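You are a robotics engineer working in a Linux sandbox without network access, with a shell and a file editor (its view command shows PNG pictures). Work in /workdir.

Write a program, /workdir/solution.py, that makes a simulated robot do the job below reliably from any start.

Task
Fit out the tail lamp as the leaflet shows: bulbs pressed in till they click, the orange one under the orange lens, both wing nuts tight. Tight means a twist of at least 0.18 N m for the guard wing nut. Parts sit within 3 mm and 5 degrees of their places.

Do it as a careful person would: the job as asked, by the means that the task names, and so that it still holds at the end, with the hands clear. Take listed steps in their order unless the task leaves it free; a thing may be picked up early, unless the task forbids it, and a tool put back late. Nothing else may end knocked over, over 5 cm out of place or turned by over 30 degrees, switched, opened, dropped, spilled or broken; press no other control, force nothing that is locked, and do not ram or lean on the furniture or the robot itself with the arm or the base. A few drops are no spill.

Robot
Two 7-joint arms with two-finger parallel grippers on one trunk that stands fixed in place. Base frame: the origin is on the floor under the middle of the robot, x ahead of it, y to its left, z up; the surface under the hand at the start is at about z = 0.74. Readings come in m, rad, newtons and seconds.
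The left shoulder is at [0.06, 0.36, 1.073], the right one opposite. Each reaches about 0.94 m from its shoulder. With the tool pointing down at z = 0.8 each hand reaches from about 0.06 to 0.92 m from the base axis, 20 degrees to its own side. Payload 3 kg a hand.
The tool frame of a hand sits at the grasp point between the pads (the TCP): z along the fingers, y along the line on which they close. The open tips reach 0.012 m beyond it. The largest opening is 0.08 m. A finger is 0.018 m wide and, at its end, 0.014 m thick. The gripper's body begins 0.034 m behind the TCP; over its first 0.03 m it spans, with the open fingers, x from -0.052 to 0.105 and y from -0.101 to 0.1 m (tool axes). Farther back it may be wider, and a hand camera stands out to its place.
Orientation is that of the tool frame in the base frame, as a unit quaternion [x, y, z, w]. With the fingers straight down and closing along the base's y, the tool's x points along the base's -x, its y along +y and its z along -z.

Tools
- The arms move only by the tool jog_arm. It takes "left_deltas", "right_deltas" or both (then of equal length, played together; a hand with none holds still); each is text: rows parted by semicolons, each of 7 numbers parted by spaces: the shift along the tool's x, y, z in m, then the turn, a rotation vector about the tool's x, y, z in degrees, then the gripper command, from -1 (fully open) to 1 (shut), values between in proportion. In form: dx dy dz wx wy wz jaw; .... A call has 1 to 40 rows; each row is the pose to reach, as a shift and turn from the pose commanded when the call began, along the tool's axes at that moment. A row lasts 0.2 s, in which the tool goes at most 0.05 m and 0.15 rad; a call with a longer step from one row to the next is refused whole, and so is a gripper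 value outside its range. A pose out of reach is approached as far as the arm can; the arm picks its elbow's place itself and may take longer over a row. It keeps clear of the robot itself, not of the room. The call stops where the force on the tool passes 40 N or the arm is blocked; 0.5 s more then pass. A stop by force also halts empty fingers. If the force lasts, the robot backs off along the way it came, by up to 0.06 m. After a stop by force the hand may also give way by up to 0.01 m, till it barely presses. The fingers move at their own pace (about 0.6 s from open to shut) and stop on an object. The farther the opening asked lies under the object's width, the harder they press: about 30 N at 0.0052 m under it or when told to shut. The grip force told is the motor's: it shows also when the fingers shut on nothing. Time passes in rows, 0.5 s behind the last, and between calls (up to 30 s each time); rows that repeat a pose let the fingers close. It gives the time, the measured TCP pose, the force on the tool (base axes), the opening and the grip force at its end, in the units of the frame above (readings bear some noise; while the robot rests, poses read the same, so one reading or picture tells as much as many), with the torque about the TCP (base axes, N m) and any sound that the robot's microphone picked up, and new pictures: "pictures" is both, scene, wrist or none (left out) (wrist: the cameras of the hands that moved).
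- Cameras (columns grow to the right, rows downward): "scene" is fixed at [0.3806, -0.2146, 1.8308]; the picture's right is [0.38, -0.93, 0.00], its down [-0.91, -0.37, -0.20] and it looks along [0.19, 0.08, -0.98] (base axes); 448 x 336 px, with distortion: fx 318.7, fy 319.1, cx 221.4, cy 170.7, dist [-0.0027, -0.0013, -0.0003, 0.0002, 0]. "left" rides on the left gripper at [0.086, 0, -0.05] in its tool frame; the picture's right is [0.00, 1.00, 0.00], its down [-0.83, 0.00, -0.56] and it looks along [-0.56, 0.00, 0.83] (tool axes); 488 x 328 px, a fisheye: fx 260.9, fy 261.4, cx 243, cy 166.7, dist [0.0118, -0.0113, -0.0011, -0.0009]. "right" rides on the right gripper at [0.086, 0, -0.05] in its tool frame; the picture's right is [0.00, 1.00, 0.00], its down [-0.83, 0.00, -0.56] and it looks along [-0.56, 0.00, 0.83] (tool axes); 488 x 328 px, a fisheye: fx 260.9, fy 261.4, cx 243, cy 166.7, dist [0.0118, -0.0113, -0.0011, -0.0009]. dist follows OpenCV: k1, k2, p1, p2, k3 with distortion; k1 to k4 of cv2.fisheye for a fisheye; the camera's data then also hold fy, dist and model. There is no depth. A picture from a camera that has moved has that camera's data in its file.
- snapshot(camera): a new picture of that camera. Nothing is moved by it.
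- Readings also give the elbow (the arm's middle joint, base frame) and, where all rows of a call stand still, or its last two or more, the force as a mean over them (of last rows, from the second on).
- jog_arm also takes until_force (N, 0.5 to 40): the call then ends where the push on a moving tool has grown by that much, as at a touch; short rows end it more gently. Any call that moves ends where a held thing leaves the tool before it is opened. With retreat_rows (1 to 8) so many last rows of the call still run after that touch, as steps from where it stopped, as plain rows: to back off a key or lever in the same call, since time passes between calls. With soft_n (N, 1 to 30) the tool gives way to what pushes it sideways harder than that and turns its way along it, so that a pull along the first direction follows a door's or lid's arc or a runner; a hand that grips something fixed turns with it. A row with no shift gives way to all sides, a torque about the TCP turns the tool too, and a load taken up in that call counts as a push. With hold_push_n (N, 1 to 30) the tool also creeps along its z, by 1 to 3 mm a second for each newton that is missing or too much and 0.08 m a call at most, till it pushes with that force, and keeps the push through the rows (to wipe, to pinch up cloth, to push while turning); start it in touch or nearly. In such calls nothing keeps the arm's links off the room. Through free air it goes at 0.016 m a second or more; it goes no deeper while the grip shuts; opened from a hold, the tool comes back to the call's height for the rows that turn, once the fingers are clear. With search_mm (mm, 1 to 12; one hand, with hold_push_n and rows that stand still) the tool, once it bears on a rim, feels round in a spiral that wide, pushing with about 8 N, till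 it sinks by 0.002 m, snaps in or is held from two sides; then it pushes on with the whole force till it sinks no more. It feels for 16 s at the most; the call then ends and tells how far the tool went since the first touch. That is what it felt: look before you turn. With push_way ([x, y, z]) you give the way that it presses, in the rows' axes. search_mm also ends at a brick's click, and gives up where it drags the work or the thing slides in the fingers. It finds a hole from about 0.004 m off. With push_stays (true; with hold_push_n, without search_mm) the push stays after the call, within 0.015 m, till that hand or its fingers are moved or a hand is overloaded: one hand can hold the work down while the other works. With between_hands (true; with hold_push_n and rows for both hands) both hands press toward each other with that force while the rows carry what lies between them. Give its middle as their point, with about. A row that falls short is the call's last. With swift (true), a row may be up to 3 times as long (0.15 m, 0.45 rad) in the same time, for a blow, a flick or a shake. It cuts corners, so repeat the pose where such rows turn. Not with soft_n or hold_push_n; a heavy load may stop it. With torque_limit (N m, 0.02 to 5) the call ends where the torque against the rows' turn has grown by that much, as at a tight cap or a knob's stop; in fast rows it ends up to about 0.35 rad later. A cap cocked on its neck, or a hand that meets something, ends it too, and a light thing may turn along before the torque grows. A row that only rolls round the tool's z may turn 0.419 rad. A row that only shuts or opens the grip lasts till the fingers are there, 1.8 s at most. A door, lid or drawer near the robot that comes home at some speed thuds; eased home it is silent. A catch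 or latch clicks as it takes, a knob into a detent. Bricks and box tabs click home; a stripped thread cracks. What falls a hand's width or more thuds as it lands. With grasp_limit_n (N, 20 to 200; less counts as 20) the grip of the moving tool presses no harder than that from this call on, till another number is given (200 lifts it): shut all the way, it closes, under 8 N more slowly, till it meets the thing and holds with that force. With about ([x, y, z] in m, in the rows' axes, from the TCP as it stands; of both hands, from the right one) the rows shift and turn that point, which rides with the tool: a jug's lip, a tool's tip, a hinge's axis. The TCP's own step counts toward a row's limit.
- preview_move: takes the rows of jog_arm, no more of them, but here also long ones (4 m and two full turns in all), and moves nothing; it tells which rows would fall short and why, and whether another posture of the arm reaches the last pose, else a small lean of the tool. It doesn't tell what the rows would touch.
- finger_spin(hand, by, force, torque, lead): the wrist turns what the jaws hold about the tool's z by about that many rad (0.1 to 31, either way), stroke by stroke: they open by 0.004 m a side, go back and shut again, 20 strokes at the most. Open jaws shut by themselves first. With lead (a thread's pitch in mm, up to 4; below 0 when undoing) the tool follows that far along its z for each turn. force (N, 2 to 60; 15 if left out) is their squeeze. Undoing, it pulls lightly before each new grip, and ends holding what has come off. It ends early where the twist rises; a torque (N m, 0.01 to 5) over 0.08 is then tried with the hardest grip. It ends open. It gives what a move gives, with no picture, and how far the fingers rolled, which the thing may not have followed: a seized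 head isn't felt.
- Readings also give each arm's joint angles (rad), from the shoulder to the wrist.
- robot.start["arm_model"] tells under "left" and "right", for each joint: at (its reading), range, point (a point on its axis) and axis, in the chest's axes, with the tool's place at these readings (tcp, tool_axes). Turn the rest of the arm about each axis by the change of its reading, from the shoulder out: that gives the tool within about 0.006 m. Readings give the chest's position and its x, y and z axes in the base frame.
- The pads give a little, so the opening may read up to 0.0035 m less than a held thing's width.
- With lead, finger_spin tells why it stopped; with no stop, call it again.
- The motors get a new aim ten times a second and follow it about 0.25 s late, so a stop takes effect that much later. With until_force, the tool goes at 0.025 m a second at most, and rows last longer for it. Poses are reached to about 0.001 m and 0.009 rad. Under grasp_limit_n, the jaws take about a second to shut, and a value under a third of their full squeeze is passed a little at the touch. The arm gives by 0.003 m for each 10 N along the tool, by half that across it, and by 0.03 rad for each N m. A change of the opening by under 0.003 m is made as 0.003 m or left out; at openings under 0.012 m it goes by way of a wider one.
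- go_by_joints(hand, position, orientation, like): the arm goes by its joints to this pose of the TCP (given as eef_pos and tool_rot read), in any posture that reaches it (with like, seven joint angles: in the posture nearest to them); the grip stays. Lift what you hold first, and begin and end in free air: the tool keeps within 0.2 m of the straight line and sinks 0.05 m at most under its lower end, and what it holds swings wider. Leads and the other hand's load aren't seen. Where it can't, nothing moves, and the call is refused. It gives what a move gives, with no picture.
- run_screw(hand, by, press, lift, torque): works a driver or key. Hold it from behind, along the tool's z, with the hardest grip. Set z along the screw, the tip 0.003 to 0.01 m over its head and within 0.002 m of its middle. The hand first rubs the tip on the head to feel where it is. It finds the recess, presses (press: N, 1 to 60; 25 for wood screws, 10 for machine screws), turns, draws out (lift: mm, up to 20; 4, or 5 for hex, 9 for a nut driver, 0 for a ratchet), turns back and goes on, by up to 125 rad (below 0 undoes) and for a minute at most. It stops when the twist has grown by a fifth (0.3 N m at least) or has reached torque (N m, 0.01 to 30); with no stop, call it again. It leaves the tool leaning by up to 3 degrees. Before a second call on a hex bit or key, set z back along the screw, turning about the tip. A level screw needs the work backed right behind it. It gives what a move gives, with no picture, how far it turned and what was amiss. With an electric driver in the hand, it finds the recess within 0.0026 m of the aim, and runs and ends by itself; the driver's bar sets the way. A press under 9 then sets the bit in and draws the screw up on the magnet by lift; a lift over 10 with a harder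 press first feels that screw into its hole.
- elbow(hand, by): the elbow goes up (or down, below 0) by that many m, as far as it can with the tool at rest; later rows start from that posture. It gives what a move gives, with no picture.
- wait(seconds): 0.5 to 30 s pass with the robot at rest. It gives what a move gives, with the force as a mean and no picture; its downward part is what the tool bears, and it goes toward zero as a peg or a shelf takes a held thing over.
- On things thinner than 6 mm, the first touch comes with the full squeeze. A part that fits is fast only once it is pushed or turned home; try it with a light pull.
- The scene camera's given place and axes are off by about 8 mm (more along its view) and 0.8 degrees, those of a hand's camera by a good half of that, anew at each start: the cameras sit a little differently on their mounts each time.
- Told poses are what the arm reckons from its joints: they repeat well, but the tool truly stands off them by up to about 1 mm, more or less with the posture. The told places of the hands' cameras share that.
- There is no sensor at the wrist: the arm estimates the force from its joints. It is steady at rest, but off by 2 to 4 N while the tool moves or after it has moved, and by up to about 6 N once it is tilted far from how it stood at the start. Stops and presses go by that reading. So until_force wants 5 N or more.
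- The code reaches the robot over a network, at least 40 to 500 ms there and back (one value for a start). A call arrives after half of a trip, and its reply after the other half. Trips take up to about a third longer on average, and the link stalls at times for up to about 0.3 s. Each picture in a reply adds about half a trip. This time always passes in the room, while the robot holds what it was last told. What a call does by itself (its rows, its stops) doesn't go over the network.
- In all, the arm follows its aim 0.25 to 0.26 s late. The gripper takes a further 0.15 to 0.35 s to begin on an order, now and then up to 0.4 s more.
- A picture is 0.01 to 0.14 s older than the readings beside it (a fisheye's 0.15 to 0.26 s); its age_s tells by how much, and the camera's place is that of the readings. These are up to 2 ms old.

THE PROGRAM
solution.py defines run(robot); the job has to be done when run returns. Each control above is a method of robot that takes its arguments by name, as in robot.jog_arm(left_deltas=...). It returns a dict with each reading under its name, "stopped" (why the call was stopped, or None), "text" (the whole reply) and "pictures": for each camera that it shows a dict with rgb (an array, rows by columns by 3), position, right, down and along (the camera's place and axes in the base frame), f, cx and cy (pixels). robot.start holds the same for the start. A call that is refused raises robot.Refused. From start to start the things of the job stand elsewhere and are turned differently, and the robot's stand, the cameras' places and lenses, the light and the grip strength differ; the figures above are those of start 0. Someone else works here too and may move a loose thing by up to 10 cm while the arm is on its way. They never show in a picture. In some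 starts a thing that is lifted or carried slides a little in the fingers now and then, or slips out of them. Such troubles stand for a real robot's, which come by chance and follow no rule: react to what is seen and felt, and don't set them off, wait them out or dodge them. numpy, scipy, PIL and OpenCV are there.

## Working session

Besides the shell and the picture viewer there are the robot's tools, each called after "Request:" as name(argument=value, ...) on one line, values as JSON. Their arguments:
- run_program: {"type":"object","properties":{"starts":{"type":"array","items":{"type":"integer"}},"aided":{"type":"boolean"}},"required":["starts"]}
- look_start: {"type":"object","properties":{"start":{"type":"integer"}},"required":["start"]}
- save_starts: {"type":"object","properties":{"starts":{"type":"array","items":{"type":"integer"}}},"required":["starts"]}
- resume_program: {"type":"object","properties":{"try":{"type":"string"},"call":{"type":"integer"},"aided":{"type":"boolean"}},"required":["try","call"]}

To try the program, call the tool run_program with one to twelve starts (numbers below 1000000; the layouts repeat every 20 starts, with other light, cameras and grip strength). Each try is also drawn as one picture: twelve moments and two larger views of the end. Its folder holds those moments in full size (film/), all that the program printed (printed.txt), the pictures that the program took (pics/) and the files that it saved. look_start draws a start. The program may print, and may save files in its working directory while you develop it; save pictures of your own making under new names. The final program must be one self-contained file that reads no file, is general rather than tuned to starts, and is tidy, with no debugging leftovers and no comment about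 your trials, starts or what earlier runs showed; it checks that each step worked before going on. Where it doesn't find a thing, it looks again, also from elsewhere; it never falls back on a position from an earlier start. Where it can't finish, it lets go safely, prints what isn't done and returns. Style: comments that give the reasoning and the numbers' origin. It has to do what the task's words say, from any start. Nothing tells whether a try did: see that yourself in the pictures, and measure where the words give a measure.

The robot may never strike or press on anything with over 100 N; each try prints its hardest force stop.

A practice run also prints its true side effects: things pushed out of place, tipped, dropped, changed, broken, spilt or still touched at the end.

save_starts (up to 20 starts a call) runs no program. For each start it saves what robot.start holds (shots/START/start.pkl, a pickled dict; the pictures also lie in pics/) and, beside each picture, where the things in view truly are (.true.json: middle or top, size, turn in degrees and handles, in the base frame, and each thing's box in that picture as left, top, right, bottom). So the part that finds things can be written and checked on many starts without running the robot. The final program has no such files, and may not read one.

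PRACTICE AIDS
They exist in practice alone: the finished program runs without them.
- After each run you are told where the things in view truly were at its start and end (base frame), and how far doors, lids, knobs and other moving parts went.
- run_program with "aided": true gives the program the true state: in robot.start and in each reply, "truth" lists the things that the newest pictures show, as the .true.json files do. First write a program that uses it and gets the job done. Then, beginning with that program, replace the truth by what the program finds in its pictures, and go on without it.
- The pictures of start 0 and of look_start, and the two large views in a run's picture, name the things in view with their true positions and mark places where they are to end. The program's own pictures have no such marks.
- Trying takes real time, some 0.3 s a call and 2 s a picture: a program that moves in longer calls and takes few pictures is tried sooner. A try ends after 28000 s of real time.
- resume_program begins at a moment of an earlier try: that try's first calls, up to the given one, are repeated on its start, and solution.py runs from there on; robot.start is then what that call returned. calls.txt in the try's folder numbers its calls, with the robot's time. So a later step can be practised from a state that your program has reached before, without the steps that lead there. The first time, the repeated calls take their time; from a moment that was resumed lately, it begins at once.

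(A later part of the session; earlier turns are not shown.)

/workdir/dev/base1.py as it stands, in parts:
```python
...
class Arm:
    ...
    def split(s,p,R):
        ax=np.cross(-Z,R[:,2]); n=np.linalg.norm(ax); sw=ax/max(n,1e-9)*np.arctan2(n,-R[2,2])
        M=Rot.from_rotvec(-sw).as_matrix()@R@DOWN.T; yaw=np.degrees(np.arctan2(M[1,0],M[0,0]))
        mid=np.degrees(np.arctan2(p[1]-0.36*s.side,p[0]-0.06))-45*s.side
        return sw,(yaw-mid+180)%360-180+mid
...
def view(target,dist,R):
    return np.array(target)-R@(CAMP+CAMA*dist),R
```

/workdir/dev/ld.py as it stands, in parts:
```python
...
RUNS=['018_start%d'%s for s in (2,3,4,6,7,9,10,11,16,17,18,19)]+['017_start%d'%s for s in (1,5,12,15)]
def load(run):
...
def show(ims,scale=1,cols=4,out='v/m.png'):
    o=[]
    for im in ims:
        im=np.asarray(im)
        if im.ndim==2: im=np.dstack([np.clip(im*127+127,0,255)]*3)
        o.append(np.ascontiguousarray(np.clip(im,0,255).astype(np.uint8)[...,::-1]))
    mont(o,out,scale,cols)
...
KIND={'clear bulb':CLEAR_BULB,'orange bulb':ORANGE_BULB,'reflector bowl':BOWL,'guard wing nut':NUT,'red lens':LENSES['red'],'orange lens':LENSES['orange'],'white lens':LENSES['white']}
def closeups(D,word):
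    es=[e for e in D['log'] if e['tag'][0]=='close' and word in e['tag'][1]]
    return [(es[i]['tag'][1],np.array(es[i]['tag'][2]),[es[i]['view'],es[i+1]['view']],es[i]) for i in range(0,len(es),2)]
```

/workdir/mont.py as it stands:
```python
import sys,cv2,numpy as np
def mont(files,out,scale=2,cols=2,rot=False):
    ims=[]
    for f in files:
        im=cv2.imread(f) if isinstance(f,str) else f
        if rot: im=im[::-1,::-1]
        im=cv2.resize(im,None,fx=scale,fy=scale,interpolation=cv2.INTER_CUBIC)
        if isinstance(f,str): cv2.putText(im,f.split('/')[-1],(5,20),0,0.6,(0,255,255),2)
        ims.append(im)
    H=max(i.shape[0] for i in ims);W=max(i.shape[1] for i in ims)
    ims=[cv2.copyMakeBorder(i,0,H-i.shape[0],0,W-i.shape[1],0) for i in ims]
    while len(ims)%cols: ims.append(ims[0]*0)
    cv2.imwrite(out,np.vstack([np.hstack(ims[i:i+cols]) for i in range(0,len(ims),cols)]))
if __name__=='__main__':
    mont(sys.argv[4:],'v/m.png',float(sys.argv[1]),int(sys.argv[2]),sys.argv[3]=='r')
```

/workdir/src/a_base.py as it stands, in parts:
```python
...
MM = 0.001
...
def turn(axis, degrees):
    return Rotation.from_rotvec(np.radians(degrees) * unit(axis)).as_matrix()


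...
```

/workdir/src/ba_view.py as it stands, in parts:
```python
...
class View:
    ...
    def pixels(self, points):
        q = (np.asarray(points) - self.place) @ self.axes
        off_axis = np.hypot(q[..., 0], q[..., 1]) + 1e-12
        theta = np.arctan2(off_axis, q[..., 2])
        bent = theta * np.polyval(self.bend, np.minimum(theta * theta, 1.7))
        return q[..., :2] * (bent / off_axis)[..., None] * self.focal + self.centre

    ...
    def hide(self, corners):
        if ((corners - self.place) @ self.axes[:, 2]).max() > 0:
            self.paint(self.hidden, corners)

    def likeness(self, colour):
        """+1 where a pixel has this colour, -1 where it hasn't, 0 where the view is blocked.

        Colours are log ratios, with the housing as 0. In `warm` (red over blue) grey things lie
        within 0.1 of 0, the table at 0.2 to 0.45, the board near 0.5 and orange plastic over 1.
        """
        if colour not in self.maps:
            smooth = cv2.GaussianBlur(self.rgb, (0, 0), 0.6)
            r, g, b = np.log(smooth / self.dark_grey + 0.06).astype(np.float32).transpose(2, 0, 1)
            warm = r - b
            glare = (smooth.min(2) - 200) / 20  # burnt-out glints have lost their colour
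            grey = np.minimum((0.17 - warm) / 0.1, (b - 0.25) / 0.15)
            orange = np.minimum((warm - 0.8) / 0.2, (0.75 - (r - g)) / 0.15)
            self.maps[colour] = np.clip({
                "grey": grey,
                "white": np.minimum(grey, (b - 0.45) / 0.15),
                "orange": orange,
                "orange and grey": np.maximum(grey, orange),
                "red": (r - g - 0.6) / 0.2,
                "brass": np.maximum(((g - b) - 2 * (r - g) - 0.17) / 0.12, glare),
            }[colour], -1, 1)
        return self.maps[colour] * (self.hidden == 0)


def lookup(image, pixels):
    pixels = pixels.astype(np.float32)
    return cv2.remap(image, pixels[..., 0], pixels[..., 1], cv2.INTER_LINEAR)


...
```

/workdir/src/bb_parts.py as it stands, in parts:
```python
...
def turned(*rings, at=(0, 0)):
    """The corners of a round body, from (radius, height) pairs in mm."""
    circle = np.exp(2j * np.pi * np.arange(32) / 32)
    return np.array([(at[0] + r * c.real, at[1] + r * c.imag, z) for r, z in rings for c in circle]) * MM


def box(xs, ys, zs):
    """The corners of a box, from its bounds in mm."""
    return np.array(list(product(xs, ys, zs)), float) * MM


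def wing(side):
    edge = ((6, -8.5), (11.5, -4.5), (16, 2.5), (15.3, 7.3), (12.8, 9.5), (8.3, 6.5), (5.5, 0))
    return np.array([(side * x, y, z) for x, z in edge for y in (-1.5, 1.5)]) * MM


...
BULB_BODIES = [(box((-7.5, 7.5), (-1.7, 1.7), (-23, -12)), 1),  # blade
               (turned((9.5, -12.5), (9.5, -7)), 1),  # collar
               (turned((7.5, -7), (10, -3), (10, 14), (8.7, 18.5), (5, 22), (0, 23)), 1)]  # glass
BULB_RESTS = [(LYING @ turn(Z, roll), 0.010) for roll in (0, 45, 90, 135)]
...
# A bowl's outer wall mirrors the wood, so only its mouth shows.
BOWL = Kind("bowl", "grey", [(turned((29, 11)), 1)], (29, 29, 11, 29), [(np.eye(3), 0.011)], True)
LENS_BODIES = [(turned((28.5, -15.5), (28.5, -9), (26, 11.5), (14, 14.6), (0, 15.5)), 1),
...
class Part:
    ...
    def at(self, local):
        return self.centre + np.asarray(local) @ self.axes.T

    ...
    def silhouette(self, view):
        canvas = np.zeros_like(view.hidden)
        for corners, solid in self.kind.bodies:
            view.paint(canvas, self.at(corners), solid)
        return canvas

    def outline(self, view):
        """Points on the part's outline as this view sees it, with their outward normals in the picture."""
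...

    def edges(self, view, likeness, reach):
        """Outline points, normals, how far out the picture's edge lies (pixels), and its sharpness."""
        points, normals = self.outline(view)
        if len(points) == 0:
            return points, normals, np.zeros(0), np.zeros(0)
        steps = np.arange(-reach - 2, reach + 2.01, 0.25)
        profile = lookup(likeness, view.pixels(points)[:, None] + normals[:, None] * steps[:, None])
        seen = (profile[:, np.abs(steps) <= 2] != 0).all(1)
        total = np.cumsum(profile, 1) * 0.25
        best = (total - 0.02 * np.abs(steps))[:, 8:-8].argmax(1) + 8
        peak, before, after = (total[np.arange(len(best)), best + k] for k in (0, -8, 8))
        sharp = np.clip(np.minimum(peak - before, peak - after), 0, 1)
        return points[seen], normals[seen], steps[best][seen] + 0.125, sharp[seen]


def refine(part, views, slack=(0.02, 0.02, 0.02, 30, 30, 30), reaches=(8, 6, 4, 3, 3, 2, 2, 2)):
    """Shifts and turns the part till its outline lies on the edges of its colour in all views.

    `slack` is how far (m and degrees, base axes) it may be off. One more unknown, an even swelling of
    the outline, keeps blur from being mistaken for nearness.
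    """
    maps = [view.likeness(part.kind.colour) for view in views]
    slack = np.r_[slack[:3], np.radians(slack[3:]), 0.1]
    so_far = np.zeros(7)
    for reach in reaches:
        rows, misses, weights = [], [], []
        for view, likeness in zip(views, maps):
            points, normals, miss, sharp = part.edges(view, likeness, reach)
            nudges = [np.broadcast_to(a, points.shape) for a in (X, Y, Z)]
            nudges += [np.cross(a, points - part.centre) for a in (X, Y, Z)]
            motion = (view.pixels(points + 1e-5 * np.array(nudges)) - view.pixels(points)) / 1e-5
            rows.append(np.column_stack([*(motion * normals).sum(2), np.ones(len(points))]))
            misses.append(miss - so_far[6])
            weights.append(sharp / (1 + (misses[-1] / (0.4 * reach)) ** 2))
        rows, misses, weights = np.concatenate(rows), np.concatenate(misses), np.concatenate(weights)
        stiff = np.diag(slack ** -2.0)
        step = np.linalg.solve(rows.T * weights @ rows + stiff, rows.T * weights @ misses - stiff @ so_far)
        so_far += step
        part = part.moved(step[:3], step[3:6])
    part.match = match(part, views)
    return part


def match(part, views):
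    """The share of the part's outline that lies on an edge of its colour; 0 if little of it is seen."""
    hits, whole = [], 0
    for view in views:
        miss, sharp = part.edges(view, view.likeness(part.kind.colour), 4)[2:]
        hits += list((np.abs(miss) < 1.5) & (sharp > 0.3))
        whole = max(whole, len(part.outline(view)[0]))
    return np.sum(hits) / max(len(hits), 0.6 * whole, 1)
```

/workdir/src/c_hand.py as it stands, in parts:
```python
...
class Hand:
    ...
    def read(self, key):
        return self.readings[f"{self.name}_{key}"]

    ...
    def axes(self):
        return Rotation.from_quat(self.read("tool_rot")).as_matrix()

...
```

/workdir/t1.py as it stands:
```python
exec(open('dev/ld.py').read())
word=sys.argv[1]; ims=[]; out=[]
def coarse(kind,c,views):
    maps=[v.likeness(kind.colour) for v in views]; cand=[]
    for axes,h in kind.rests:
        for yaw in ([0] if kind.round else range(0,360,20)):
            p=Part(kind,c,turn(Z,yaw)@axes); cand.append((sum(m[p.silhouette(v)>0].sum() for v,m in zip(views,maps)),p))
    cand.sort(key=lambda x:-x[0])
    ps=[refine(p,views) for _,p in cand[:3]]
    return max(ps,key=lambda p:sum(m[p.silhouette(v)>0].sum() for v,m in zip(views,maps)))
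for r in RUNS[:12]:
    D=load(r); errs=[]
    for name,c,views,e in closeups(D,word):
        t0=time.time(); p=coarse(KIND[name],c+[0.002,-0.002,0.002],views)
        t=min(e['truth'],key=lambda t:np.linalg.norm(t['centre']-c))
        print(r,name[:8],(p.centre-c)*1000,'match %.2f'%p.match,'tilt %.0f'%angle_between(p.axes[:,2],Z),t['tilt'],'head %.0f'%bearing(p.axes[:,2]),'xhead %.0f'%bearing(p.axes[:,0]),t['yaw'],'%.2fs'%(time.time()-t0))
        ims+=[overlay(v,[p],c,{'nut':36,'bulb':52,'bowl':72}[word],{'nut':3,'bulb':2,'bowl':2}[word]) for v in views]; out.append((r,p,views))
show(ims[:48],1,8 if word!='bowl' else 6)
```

View /workdir/v/m.png

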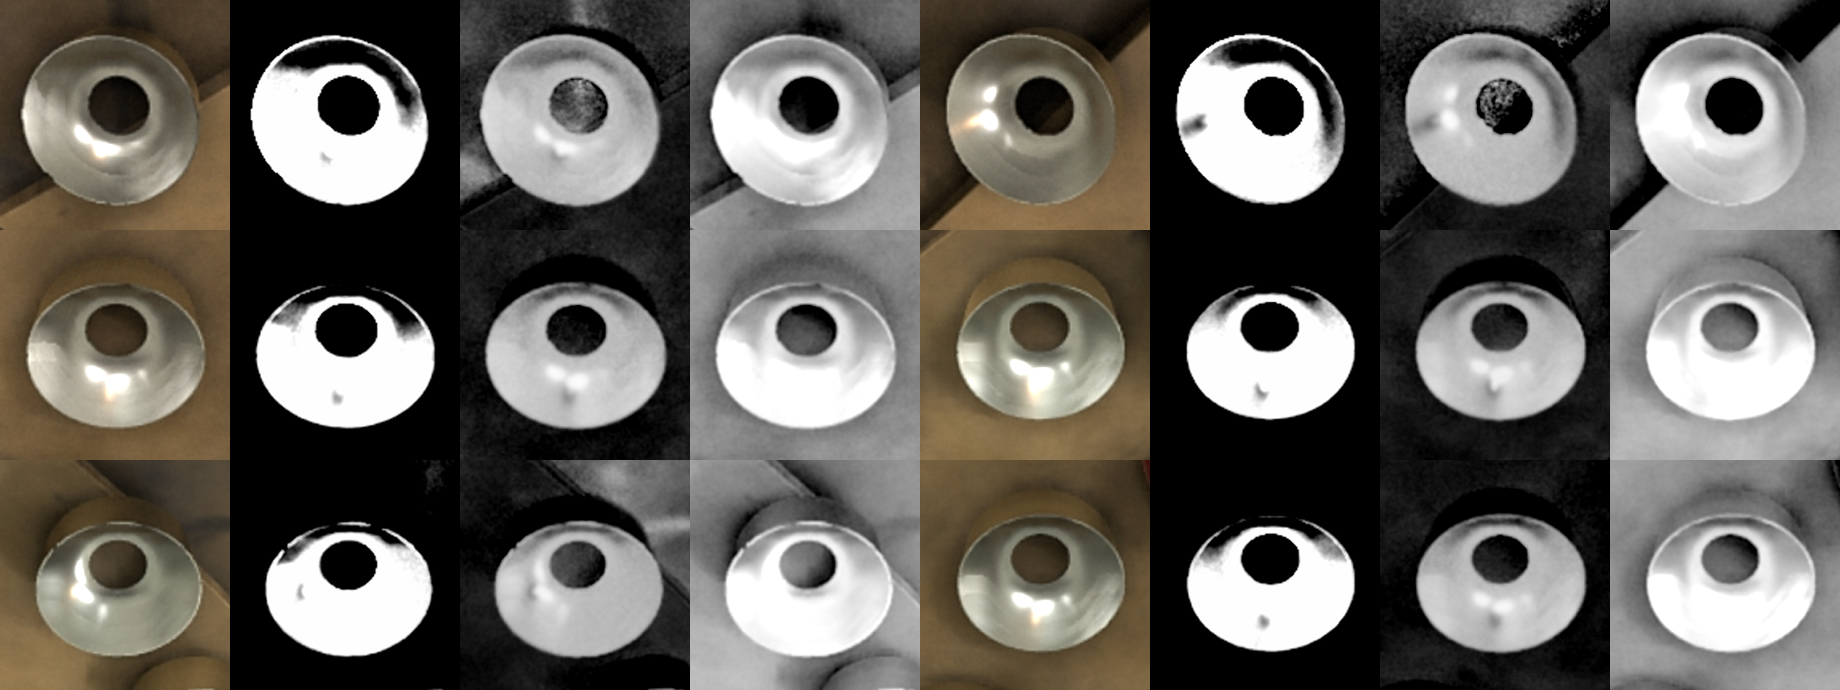

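```bash
cd /workdir && python - <<'E'
s=open('src/ba_view.py').read()
i=s.index("    def likeness"); j=s.index("def lookup")
s=s[:i]+'''    def unlikeness(self, colour):
        """How far each pixel is from a colour: about 0 on the part, over 2 on the wood round it.

        Colours are log ratios, with the housing as 0. In `warm` (red over blue) grey things lie
        within 0.1 of 0, the table at 0.2 to 0.45, the board near 0.5 and orange plastic over 1.
        """
        if colour not in self.maps:
            smooth = cv2.GaussianBlur(self.rgb, (0, 0), 0.6)
            r, g, b = np.log(smooth / self.dark_grey + 0.06).astype(np.float32).transpose(2, 0, 1)
            warm = r - b
            grey = excess(warm, 0.04, 0.1) + excess(0.55, b, 0.2)
            orange = excess(1.1, warm, 0.2) + excess(r - g, 0.6, 0.1)
            glint = excess(230, smooth.min(2), 20)  # burnt out, so without a colour
            self.maps[colour] = np.minimum(6, {
                "grey": grey,
                "white": excess(warm, 0.04, 0.1) + excess(0.75, b, 0.2),
                "orange": orange,
                "orange and grey": np.minimum(grey, orange),
                "red": excess(0.9, r - g, 0.2),
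                "brass": np.minimum(excess(0.35, (g - b) - 2 * (r - g), 0.12), glint),
            }[colour])
        return self.maps[colour]

    def likeness(self, colour):
        """+1 where a pixel has this colour, -1 where it hasn't, 0 where the view is blocked."""
        return np.clip(1.4 - self.unlikeness(colour), -1, 1) * (self.hidden == 0)


def excess(value, bound, scale):
    return np.maximum(value - bound, 0) / scale


'''+s[j:]
open('src/ba_view.py','w').write(s)
s=open('src/bb_parts.py').read()
i=s.index("    def edges"); j=s.index("def refine")
s=s[:i]+'''    def edges(self, view, reach):
        """The visible outline points, their normals, and where along these the picture's edge lies.

        Gives that distance in pixels and the edge's strength from 0 to 1.
        """
        points, normals = self.outline(view)
        if len(points) == 0:
            return points, normals, np.zeros(0), np.zeros(0)
        steps = np.arange(-reach - 2, reach + 2.01, 0.25)
        across = view.pixels(points)[:, None] + normals[:, None] * steps[:, None]
        seen = (lookup(1 - view.hidden, across[:, np.abs(steps) <= 2]) > 0).all(1)
        profile = cv2.GaussianBlur(lookup(view.unlikeness(self.kind.colour), across), (0, 1), 2.0)
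        rise = (profile[:, 12:-4] - profile[:, 4:-12]) * (1 - 0.3 * (steps[8:-8] / reach) ** 2)
        best = rise.argmax(1)
        strength = np.clip(rise.max(1) / 1.5 - 0.2, 0, 1)
        return points[seen], normals[seen], steps[8 + best][seen], strength[seen]


'''+s[j:]
s=s.replace("    maps = [view.likeness(part.kind.colour) for view in views]\n","").replace("for view, likeness in zip(views, maps):","for view in views:").replace("part.edges(view, likeness, reach)","part.edges(view, reach)").replace("part.edges(view, view.likeness(part.kind.colour), 4)","part.edges(view, 4)").replace("sharp","strength")
s=s.replace('[(turned((29, 11)), 1)]','[(turned((29, 11)), 1), (turned((11.5, -9)), 0)]')
open('src/bb_parts.py','w').write(s)
s=open('t1.py').read()
s=s.replace("p=Part(kind,c,turn(Z,yaw)@axes); cand","A=turn(Z,yaw)@axes; p=Part(kind,c,A); cand")
s=s.replace("    return max(ps,key=lambda p:sum(m[p.silhouette(v)>0].sum() for v,m in zip(views,maps)))","""    b=max(ps,key=lambda p:p.match)
    if 'bulb' in kind.name:
        for flip in (0,180):
            for roll in (0,60,120):
                A=b.axes@turn(X,flip)@turn(Z,roll); ps.append(refine(Part(kind,b.at([0,0,0.004])-A[:,2]*0.004,A),views))
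    return max(ps,key=lambda p:p.match)""")
open('t1.py','w').write(s)
E
python t1.py bulb | head -30; cp v/m.png v/m1.png; python t1.py nut | head -24; python t1.py bowl | head -20
```

```text
018_start2 orange b [ 1.932  1.241 -1.975] match 0.75 tilt 92 90 head 7 xhead -87 98.0 0.20s
018_start2 clear bu [ 1.52   0.302 -0.34 ] match 0.84 tilt 92 90 head -18 xhead 95 -66.0 0.20s
018_start2 clear bu [ 0.433  1.334 -0.575] match 0.88 tilt 91 90 head 151 xhead 8 151.0 0.22s
018_start2 clear bu [ 1.379  0.476 -0.075] match 0.81 tilt 90 90 head -99 xhead -10 -98.0 0.21s
018_start3 orange b [-0.783  0.969 -0.086] match 0.73 tilt 93 90 head -164 xhead -47 -162.0 0.20s
018_start3 clear bu [0.039 1.231 0.149] match 0.90 tilt 92 90 head -50 xhead 105 -50.0 0.19s
018_start3 clear bu [-0.943  0.517 -0.595] match 0.87 tilt 92 90 head -31 xhead 89 -95.0 0.20s
018_start3 clear bu [-0.136  1.22  -0.086] match 0.91 tilt 90 90 head 58 xhead -32 148.0 0.21s
018_start4 orange b [-1.358  0.058 -0.768] match 0.92 tilt 89 90 head -80 xhead 27 -140.0 0.20s
018_start4 clear bu [ 0.553  0.886 -0.654] match 0.86 tilt 91 90 head -50 xhead 70 -49.0 0.22s
018_start4 clear bu [ 0.378  0.811 -1.966] match 0.84 tilt 90 90 head -131 xhead 131 -130.0 0.20s
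018_start4 clear bu [-0.208  1.001 -2.408] match 0.80 tilt 88 90 head -82 xhead -138 -82.0 0.21s
018_start6 orange b [-1.119  0.295 -0.918] match 0.81 tilt 93 90 head 116 xhead -117 116.0 0.21s
018_start6 clear bu [ 0.177  0.636 -0.648] match 0.86 tilt 90 90 head 39 xhead 129 129.0 0.20s
018_start6 clear bu [ 0.611 -0.169 -0.612] match 0.77 tilt 91 90 head -8 xhead 92 -7.0 0.19s
018_start6 clear bu [-0.358  0.47   0.347] match 0.83 tilt 94 90 head 109 xhead -7 -159.0 0.20s
018_start7 orange b [ 0.679  1.106 -0.066] match 0.89 tilt 93 89 head 70 xhead -31 162.0 0.21s
018_start7 clear bu [ 0.236 -0.173  0.065] match 0.85 tilt 90 90 head -72 xhead 19 -161.0 0.21s
018_start7 clear bu [0.953 0.726 0.045] match 0.82 tilt 91 90 head -22 xhead 102 -21.0 0.20s
018_start7 clear bu [ 0.657  0.75  -0.225] match 0.88 tilt 92 90 head -154 xhead -60 115.0 0.20s
018_start9 orange b [-1.332 -0.682 -0.719] match 0.83 tilt 89 90 head -68 xhead -170 -156.0 0.20s
018_start9 clear bu [-0.71  -0.52  -0.393] match 0.72 tilt 93 90 head 127 xhead 25 -143.0 0.20s
018_start9 clear bu [-0.815 -1.105  0.151] match 0.72 tilt 92 90 head -104 xhead -9 166.0 0.19s
018_start9 clear bu [-1.442 -1.208  1.199] match 0.71 tilt 91 90 head -102 xhead 177 169.0 0.19s
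018_start10 orange b [-0.35   0.341 -0.227] match 0.75 tilt 94 90 head 12 xhead 132 -76.0 0.21s
018_start10 clear bu [-1.545  0.591  0.786] match 0.86 tilt 93 90 head 70 xhead -100 161.0 0.21s
018_start10 clear bu [-0.935  0.624 -0.827] match 0.85 tilt 124 123 head -176 xhead -22 152.0 0.20s
018_start10 clear bu [-1.083  0.25  -0.775] match 0.85 tilt 89 90 head -77 xhead -152 -76.0 0.20s
018_start11 orange b [ 0.69   1.484 -0.513] match 0.81 tilt 95 90 head -19 xhead 79 -108.0 0.21s
018_start11 clear bu [0.396 1.613 0.284] match 0.88 tilt 90 90 head -9 xhead 81 -99.0 0.20s
018_start2 guard wi [0.615 0.701 0.085] match 0.91 tilt 91 90 head -120 xhead 150 -30.0 0.09s
018_start2 guard wi [ 1.098  1.116 -0.12 ] match 0.90 tilt 89 90 head 81 xhead -9 171.0 0.09s
018_start3 guard wi [-0.648  1.307 -0.501] match 0.95 tilt 89 90 head 73 xhead -17 163.0 0.09s
018_start3 guard wi [ 0.492  0.422 -0.408] match 0.87 tilt 88 90 head -46 xhead -136 44.0 0.10s
018_start4 guard wi [ 0.733 -0.175 -1.425] match 0.87 tilt 87 90 head 14 xhead -76 103.0 0.09s
018_start4 guard wi [-0.216  0.695 -1.492] match 0.85 tilt 93 90 head 83 xhead -7 174.0 0.09s
018_start6 guard wi [-0.396  0.42  -0.704] match 0.86 tilt 91 90 head -101 xhead 169 -11.0 0.09s
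018_start6 guard wi [-0.165  0.22  -1.49 ] match 0.99 tilt 89 90 head -3 xhead -93 87.0 0.09s
018_start7 guard wi [ 0.077 -0.251 -0.034] match 0.82 tilt 91 90 head -93 xhead 176 -3.0 0.08s
018_start7 guard wi [ 0.406  0.323 -0.673] match 0.84 tilt 90 90 head -79 xhead -169 11.0 0.08s
018_start9 guard wi [ 4.214 -1.908  1.25 ] match 0.42 tilt 18 70 head -72 xhead 100 -68.0 0.09s
018_start9 guard wi [ 0.002 -1.551 -2.139] match 0.77 tilt 90 90 head 45 xhead -45 134.0 0.09s
018_start10 guard wi [-1.888  0.062 -0.459] match 0.95 tilt 92 90 head -139 xhead 131 -50.0 0.09s
018_start10 guard wi [ 5.06  -1.278  0.788] match 0.38 tilt 11 90 head 126 xhead 95 -116.0 0.08s
018_start11 guard wi [ 0.615 -1.224  4.069] match 0.44 tilt 19 90 head 77 xhead 55 -151.0 0.09s
018_start11 guard wi [ 0.585  1.055 -0.622] match 0.83 tilt 92 90 head -115 xhead 155 -25.0 0.09s
018_start16 guard wi [ 0.077 -0.257 -0.394] match 0.80 tilt 84 82 head -169 xhead 104 -72.0 0.09s
018_start16 guard wi [-0.123 -0.549 -0.004] match 0.84 tilt 90 90 head -40 xhead -129 49.0 0.09s
018_start17 guard wi [-1.032  0.551 -0.883] match 0.86 tilt 92 90 head -74 xhead -165 16.0 0.08s
018_start17 guard wi [-1.059  0.612 -0.216] match 0.70 tilt 96 90 head 66 xhead -21 158.0 0.09s
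018_start18 guard wi [ 1.079  0.488 -0.753] match 0.92 tilt 90 90 head -38 xhead -128 51.0 0.08s
018_start18 guard wi [ 0.764  2.072 -0.591] match 0.79 tilt 94 90 head -143 xhead 126 -56.0 0.09s
018_start19 guard wi [-0.094  1.521 -0.664] match 0.83 tilt 90 90 head -94 xhead 176 -2.0 0.09s
018_start19 guard wi [-0.001  0.375 -0.952] match 0.92 tilt 90 90 head -50 xhead -140 40.0 0.09s
018_start2 reflecto [ 0.767 -0.725  1.483] match 0.54 tilt 5 17 head -122 xhead -1 -82.0 0.05s
018_start2 reflecto [1.197 1.091 0.477] match 0.45 tilt 14 23 head -57 xhead 8 36.0 0.04s
018_start2 reflecto [-0.199 -0.206 -0.104] match 0.98 tilt 0 0 head -116 xhead 3 179.0 0.04s
018_start2 reflecto [-0.203 -0.04  -0.264] match 0.99 tilt 0 0 head 169 xhead -3 41.0 0.04s
018_start3 reflecto [ 0.012  2.032 -0.702] match 0.94 tilt 1 0 head -147 xhead 1 -90.0 0.05s
018_start3 reflecto [-0.027  1.581  0.024] match 0.98 tilt 0 0 head -141 xhead 1 28.0 0.05s
018_start3 reflecto [-0.14   2.293  0.105] match 0.99 tilt 1 0 head -130 xhead 3 -159.0 0.04s
018_start3 reflecto [ 0.223  2.032 -0.095] match 0.94 tilt 1 0 head -154 xhead 1 -141.0 0.04s
018_start4 reflecto [-0.3   -0.372 -0.064] match 0.95 tilt 0 0 head -147 xhead -2 -36.0 0.04s
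018_start4 reflecto [ 0.267 -0.624  0.454] match 0.70 tilt 4 0 head -13 xhead 1 155.0 0.04s
018_start4 reflecto [-0.38  -0.122 -0.199] match 0.97 tilt 1 0 head 177 xhead -1 -44.0 0.04s
018_start4 reflecto [-0.239 -0.123 -0.139] match 0.93 tilt 1 0 head 166 xhead 3 18.0 0.04s
018_start6 reflecto [-0.621  0.139 -0.419] match 0.96 tilt 0 0 head -172 xhead 0 -5.0 0.04s
018_start6 reflecto [-0.486  0.541 -0.18 ] match 0.95 tilt 0 0 head 178 xhead 1 167.0 0.04s
018_start6 reflecto [3.93  0.061 1.791] match 0.00 tilt 2 0 head -6 xhead -1 -34.0 0.04s
018_start6 reflecto [-0.341  0.496 -0.407] match 0.92 tilt 1 0 head -171 xhead 1 35.0 0.04s
018_start7 reflecto [0.376 0.337 0.174] match 0.97 tilt 0 0 head -100 xhead 0 -14.0 0.04s
018_start7 reflecto [0.687 0.578 0.216] match 0.96 tilt 0 0 head -132 xhead -2 -134.0 0.04s
018_start7 reflecto [0.714 0.289 0.918] match 0.98 tilt 1 0 head -162 xhead -1 65.0 0.04s
018_start7 reflecto [0.36  0.357 1.072] match 0.96 tilt 1 0 head -83 xhead 1 -116.0 0.04s
```

View /workdir/v/m.png

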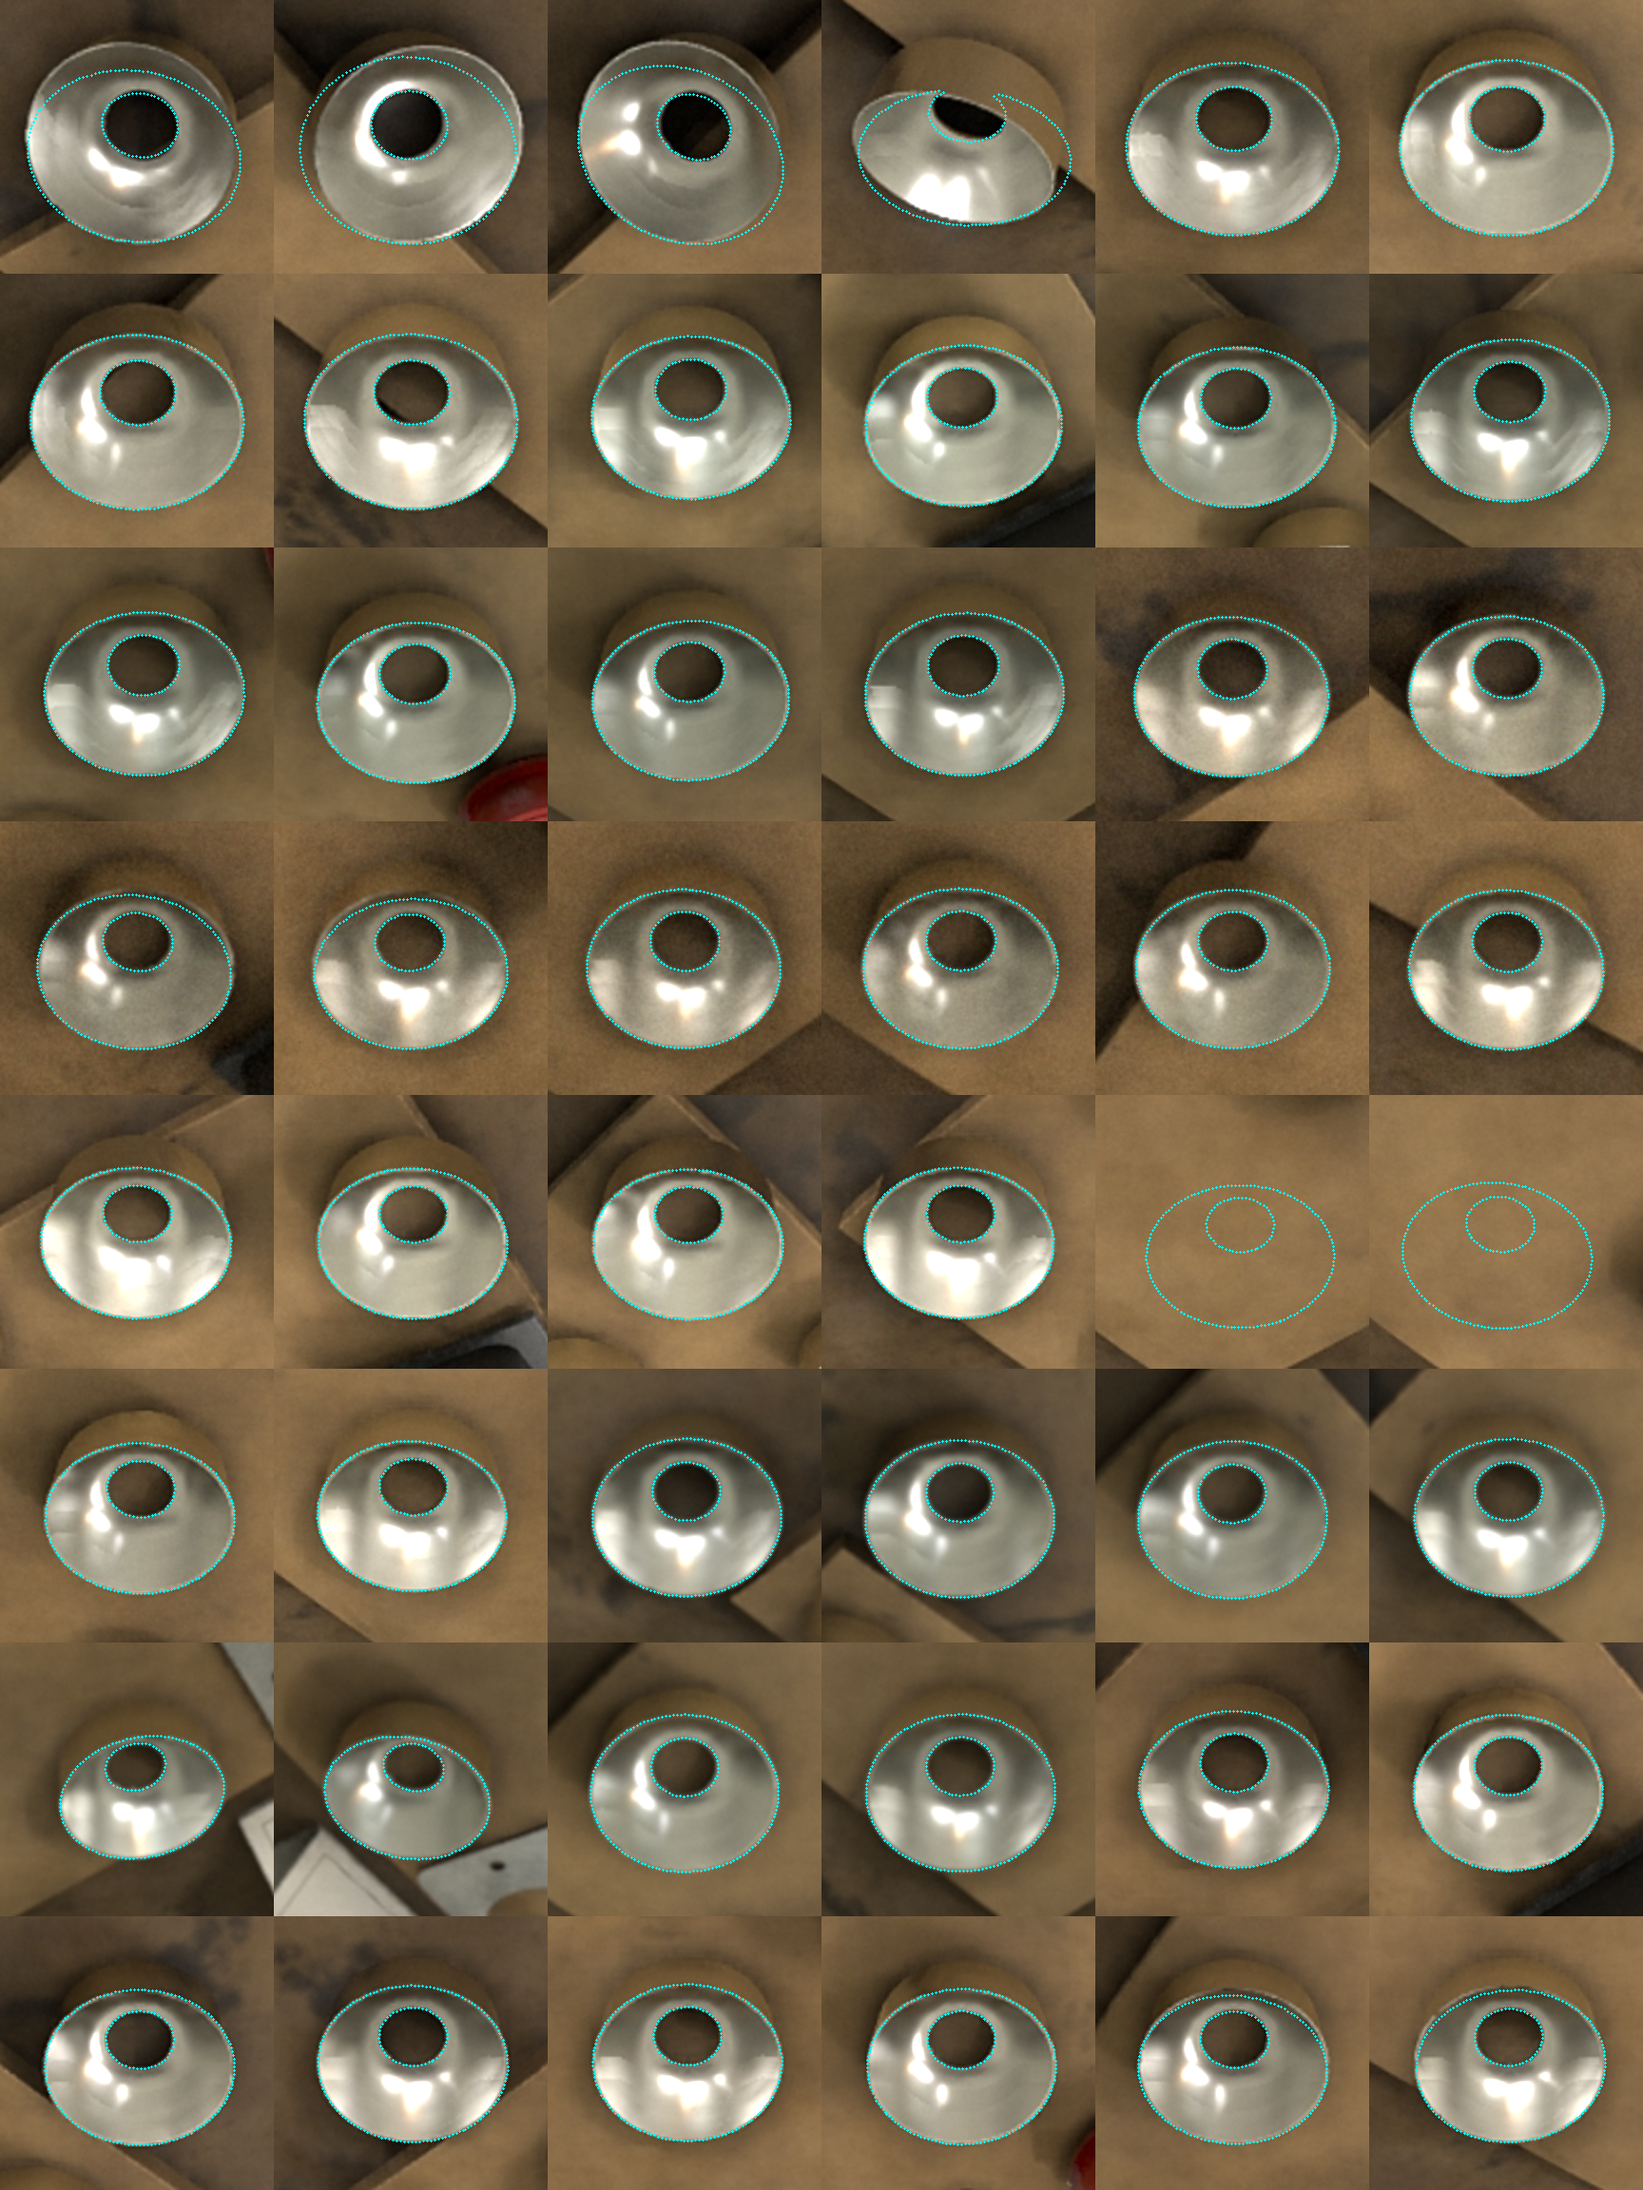

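```bash
cd /workdir && cat > t2.py <<'E'
exec(open('dev/ld.py').read())
exec(open('t1.py').read().split('for r in RUNS')[0].split('\n',1)[1])
rec=[]
for r in RUNS[:12]:
    D=load(r)
    for name,c,views,e in closeups(D,word):
        p=coarse(KIND[name],c,views)
        if p.match<0.7: continue
        for v in views:
            P,N,m,s=p.edges(v,3); L=(P-p.centre)@p.axes*1000; d=np.linalg.norm(P-v.place,axis=1)/261*1000
            rec+=[(l[0],l[1],l[2],mm*dd,'orange' in name) for l,mm,ss,dd in zip(L,m,s,d) if ss>0.5]
rec=np.array(rec); rr=np.hypot(rec[:,0],rec[:,1])
if word=='bulb':
  for o in (0,1):
    for z in np.arange(-23.5,24,1.5):
        k=(rec[:,2]>=z)&(rec[:,2]<z+1.5)&(rec[:,4]==o)
        if k.sum()>5: print(o,z,k.sum(),'r %.1f miss %.2f sd %.2f'%(np.median(rr[k]),np.median(rec[k,3]),np.std(rec[k,3])))
elif word=='nut':
    for z in np.arange(-10,10,2.):
        for x in np.arange(0,17,2.):
            k=(rec[:,2]>=z)&(rec[:,2]<z+2)&(np.abs(rec[:,0])>=x)&(np.abs(rec[:,0])<x+2)
            print('%5.2f'%np.median(rec[k,3]) if k.sum()>10 else '     ',end=' ')
        print(' z',z)
else:
    for k in (rr>20,rr<20): print(np.median(rec[k,3]),np.std(rec[k,3]))
E
python t2.py bulb; python t2.py nut; python t2.py bowl
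```

```text
0 -23.5 841 r 6.0 miss 0.26 sd 0.41
0 -22.0 166 r 7.7 miss 0.27 sd 0.40
0 -20.5 153 r 7.7 miss 0.28 sd 0.49
0 -19.0 136 r 7.7 miss 0.27 sd 0.50
0 -17.5 122 r 7.7 miss 0.27 sd 0.52
0 -16.0 105 r 7.7 miss 0.29 sd 0.54
0 -14.5 64 r 7.7 miss 0.45 sd 0.57
0 -13.0 845 r 9.5 miss 0.73 sd 0.46
0 -11.5 175 r 9.5 miss 0.73 sd 0.24
0 -10.0 179 r 9.5 miss 0.73 sd 0.22
0 -8.5 268 r 9.5 miss 0.63 sd 0.38
0 -7.0 93 r 9.5 miss 0.56 sd 0.46
0 -5.5 125 r 9.1 miss 0.29 sd 0.57
0 -4.0 321 r 10.0 miss 0.00 sd 0.47
0 -2.5 174 r 10.0 miss 0.00 sd 0.27
0 -1.0 172 r 10.0 miss 0.15 sd 0.25
0 0.5 172 r 10.0 miss 0.28 sd 0.27
0 2.0 173 r 10.0 miss 0.28 sd 0.26
0 3.5 176 r 10.0 miss 0.27 sd 0.25
0 5.0 168 r 10.0 miss 0.27 sd 0.25
0 6.5 169 r 10.0 miss 0.28 sd 0.24
0 8.0 174 r 10.0 miss 0.27 sd 0.25
0 9.5 174 r 10.0 miss 0.27 sd 0.25
0 11.0 165 r 10.0 miss 0.26 sd 0.25
0 12.5 211 r 10.0 miss 0.15 sd 0.24
0 14.0 211 r 9.9 miss 0.28 sd 0.25
0 15.5 176 r 9.4 miss 0.30 sd 0.25
0 17.0 321 r 8.7 miss 0.40 sd 0.28
0 18.5 348 r 8.4 miss 0.43 sd 0.28
0 20.0 192 r 6.3 miss 0.58 sd 0.25
0 21.5 582 r 5.0 miss 0.30 sd 0.31
1 -23.5 237 r 5.9 miss 0.00 sd 0.39
1 -22.0 48 r 7.7 miss 0.00 sd 0.37
1 -20.5 45 r 7.7 miss 0.00 sd 0.57
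1 -19.0 45 r 7.7 miss 0.13 sd 0.53
1 -17.5 33 r 7.7 miss 0.00 sd 0.54
1 -16.0 30 r 7.7 miss 0.13 sd 0.35
1 -14.5 15 r 7.7 miss 0.40 sd 0.57
1 -13.0 302 r 9.5 miss 0.54 sd 0.39
1 -11.5 54 r 9.5 miss 0.56 sd 0.26
1 -10.0 58 r 9.5 miss 0.44 sd 0.33
1 -8.5 80 r 9.5 miss 0.41 sd 0.65
1 -7.0 28 r 9.5 miss 0.00 sd 0.65
1 -5.5 37 r 8.9 miss 0.14 sd 0.52
1 -4.0 90 r 10.0 miss -0.14 sd 0.64
1 -2.5 59 r 10.0 miss 0.14 sd 0.53
1 -1.0 52 r 10.0 miss 0.29 sd 0.58
1 0.5 53 r 10.0 miss 0.29 sd 0.57
1 2.0 57 r 10.0 miss 0.29 sd 0.46
1 3.5 61 r 10.0 miss 0.29 sd 0.51
1 5.0 54 r 10.0 miss 0.27 sd 0.51
1 6.5 55 r 10.0 miss 0.27 sd 0.53
1 8.0 59 r 10.0 miss 0.15 sd 0.47
1 9.5 56 r 10.0 miss 0.14 sd 0.50
1 11.0 55 r 10.0 miss 0.15 sd 0.51
1 12.5 67 r 10.0 miss 0.15 sd 0.47
1 14.0 78 r 9.9 miss 0.15 sd 0.52
1 15.5 56 r 9.3 miss 0.28 sd 0.42
1 17.0 116 r 8.7 miss 0.15 sd 0.53
1 18.5 106 r 8.3 miss 0.29 sd 0.45
1 20.0 65 r 6.2 miss 0.40 sd 0.44
1 21.5 195 r 5.0 miss 0.15 sd 0.42
 0.14  0.00 -0.15 -0.14                                z -10.0
                   0.15  0.29                          z -8.0
                         0.29  0.27                    z -6.0
                               0.27  0.28              z -4.0
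 0.00  0.00  0.00                    0.30  0.41        z -2.0
-0.13  0.00  0.27  0.51                    0.30        z 0.0
                   0.57                    0.00  0.00  z 2.0
                   0.43  0.29              0.13        z 4.0
                         0.56  0.60        0.00        z 6.0
                               0.32  0.00  0.00        z 8.0
0.298832530006863 0.19215521082277143
0.3267618894799923 0.21955982094728654
```

```bash
cd /workdir && python - <<'E'
s=open('src/bb_parts.py').read()
s=s.replace("turned((9.5, -12.5), (9.5, -7))","turned((10, -12.5), (10, -7))").replace("(7.5, -7), (10, -3), (10, 14), (8.7, 18.5), (5, 22), (0, 23)","(7.5, -7), (9.8, -3), (10, 0), (10, 14), (8.9, 18.5), (5.2, 22), (0, 23)")
s=s.replace("edge = ((6, -8.5), (11.5, -4.5), (16, 2.5), (15.3, 7.3), (12.8, 9.5), (8.3, 6.5), (5.5, 0))","edge = ((6, -8.5), (11.7, -4.5), (16, 2.3), (15.2, 7.3), (12.6, 9.5), (8, 6.8), (5.1, 0))")
open('src/bb_parts.py','w').write(s)
E
cat > /tmp/hb.py <<'E'
def hand_bodies(opening, margin=0.0):
    """Convex pieces that enclose a hand, in its tool frame; the two fingers come first."""
    w, m = opening / MM / 2, margin
    finger = np.vstack([box((-9 - m, 9 + m), (w - m, w + 14 + m), (-8, 12 + m)),
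                        box((-11 - m, 11 + m), (w + 4 - m, w + 27 + m), (-34, -24))])
    return [finger, finger * [1, -1, 1],
            box((-20 - m, 20 + m), (-102, 102), (-110, -34 + m)),  # body
            box((-52, -20), (-16, 16), (-80, -45)),
            box((20, 112), (-13, 13), (-85, -50)),  # camera
            turned((48, -110), (48, -200))]  # wrist
E
cat > t2.py <<'E'
exec(open('dev/ld.py').read()); exec(open('/tmp/hb.py').read())
import json
ims=[]
for r in RUNS[:4]:
    D=load(r); e=D['log'][10]; v=e['view']; im=v.rgb.copy()
    v.hidden[:]=0
    for c in hand_bodies(e['width'],1)[:3]: v.hide(e['tcp']+c@e['axes'].T)
    im[v.hidden>0]=im[v.hidden>0]*0.7+[0,60,0]; ims.append(im)
print(json.load(open('runs/008_start0/pics/149_right.json')))
print(open('dev/cam0.py').read())
show(ims,2,2)
E
python t2.py; grep -n "149\|260" runs/008_start0/calls.txt | head
```

```text
{'position': [0.6026, 0.0104, 0.8701], 'right': [-1.0, 0.002, 0.0007], 'down': [0.0021, 0.8263, 0.5632], 'along': [0.0006, 0.5632, -0.8263], 'f': 260.9, 'cx': 243.0, 'cy': 166.7, 'fy': 261.4, 'dist': [0.0118, -0.0113, -0.0011, -0.0009], 'model': 'fisheye', 'age_s': 0.213}
import numpy as np, cv2, pickle
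from scipy.spatial.transform import Rotation as Rot
from scipy.optimize import least_squares
class View:
    def __init__(s,pic,fix=None):
        s.pic=pic; s.rgb=pic['rgb']; s.f=np.array([pic['f'],pic.get('fy',pic['f'])]); s.c=np.array([pic['cx'],pic['cy']]); s.k=np.array(pic['dist'])
        s.p0=np.array(pic['position']); R=np.column_stack([pic['right'],pic['down'],pic['along']])
        u,_,vt=np.linalg.svd(R); s.R0=u@vt; s.set(np.zeros(6) if fix is None else fix)
    def set(s,fix):
        s.p=s.p0+s.R0@fix[:3]; s.R=s.R0@Rot.from_rotvec(fix[3:]).as_matrix(); return s
    def px(s,P):
        q=(np.asarray(P)-s.p)@s.R; r=np.hypot(q[...,0],q[...,1])+1e-12; t=np.arctan2(r,q[...,2]); t2=t*t; k=s.k
        d=t*(1+t2*(k[0]+t2*(k[1]+t2*(k[2]+t2*k[3]))))
        return q[...,:2]*(d/r)[...,None]*s.f+s.c
    def ray(s,uv):
        m=(np.asarray(uv,float)-s.c)/s.f; d=np.hypot(m[...,0],m[...,1])+1e-12; t=d.copy(); k=s.k
        for _ in range(6):
            t2=t*t; t=d/(1+t2*(k[0]+t2*(k[1]+t2*(k[2]+t2*k[3]))))
        return np.concatenate([m*(np.sin(t)/d)[...,None],np.cos(t)[...,None]],-1)@s.R.T
    def onz(s,uv,z):
        r=s.ray(uv); return s.p+r*((z-s.p[2])/r[...,2])[...,None]
    def sample(s,P,img=None):
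        uv=s.px(P).astype(np.float32); return cv2.remap(s.rgb if img is None else img,uv[...,0],uv[...,1],cv2.INTER_CUBIC)
    def ortho(s,c,hx,hy,res):
        gx,gy=np.meshgrid(np.arange(hx,-hx-1e-9,-res),np.arange(hy,-hy-1e-9,-res),indexing='ij')
        P=np.stack([c[0]+gx,c[1]+gy,c[2]+0*gx],-1); return s.sample(P),P
def tri(views,uvs):
    A=np.zeros((3,3));b=np.zeros(3)
    for v,uv in zip(views,uvs):
        r=v.ray(np.array(uv,float)); M=np.eye(3)-np.outer(r,r); A+=M; b+=M@v.p
    P=np.linalg.solve(A,b); return P,[np.round(v.px(P)-uv,1) for v,uv in zip(views,uvs)]

149:149 216.8 s snapshot
179:179 260.5 s jog_arm
```

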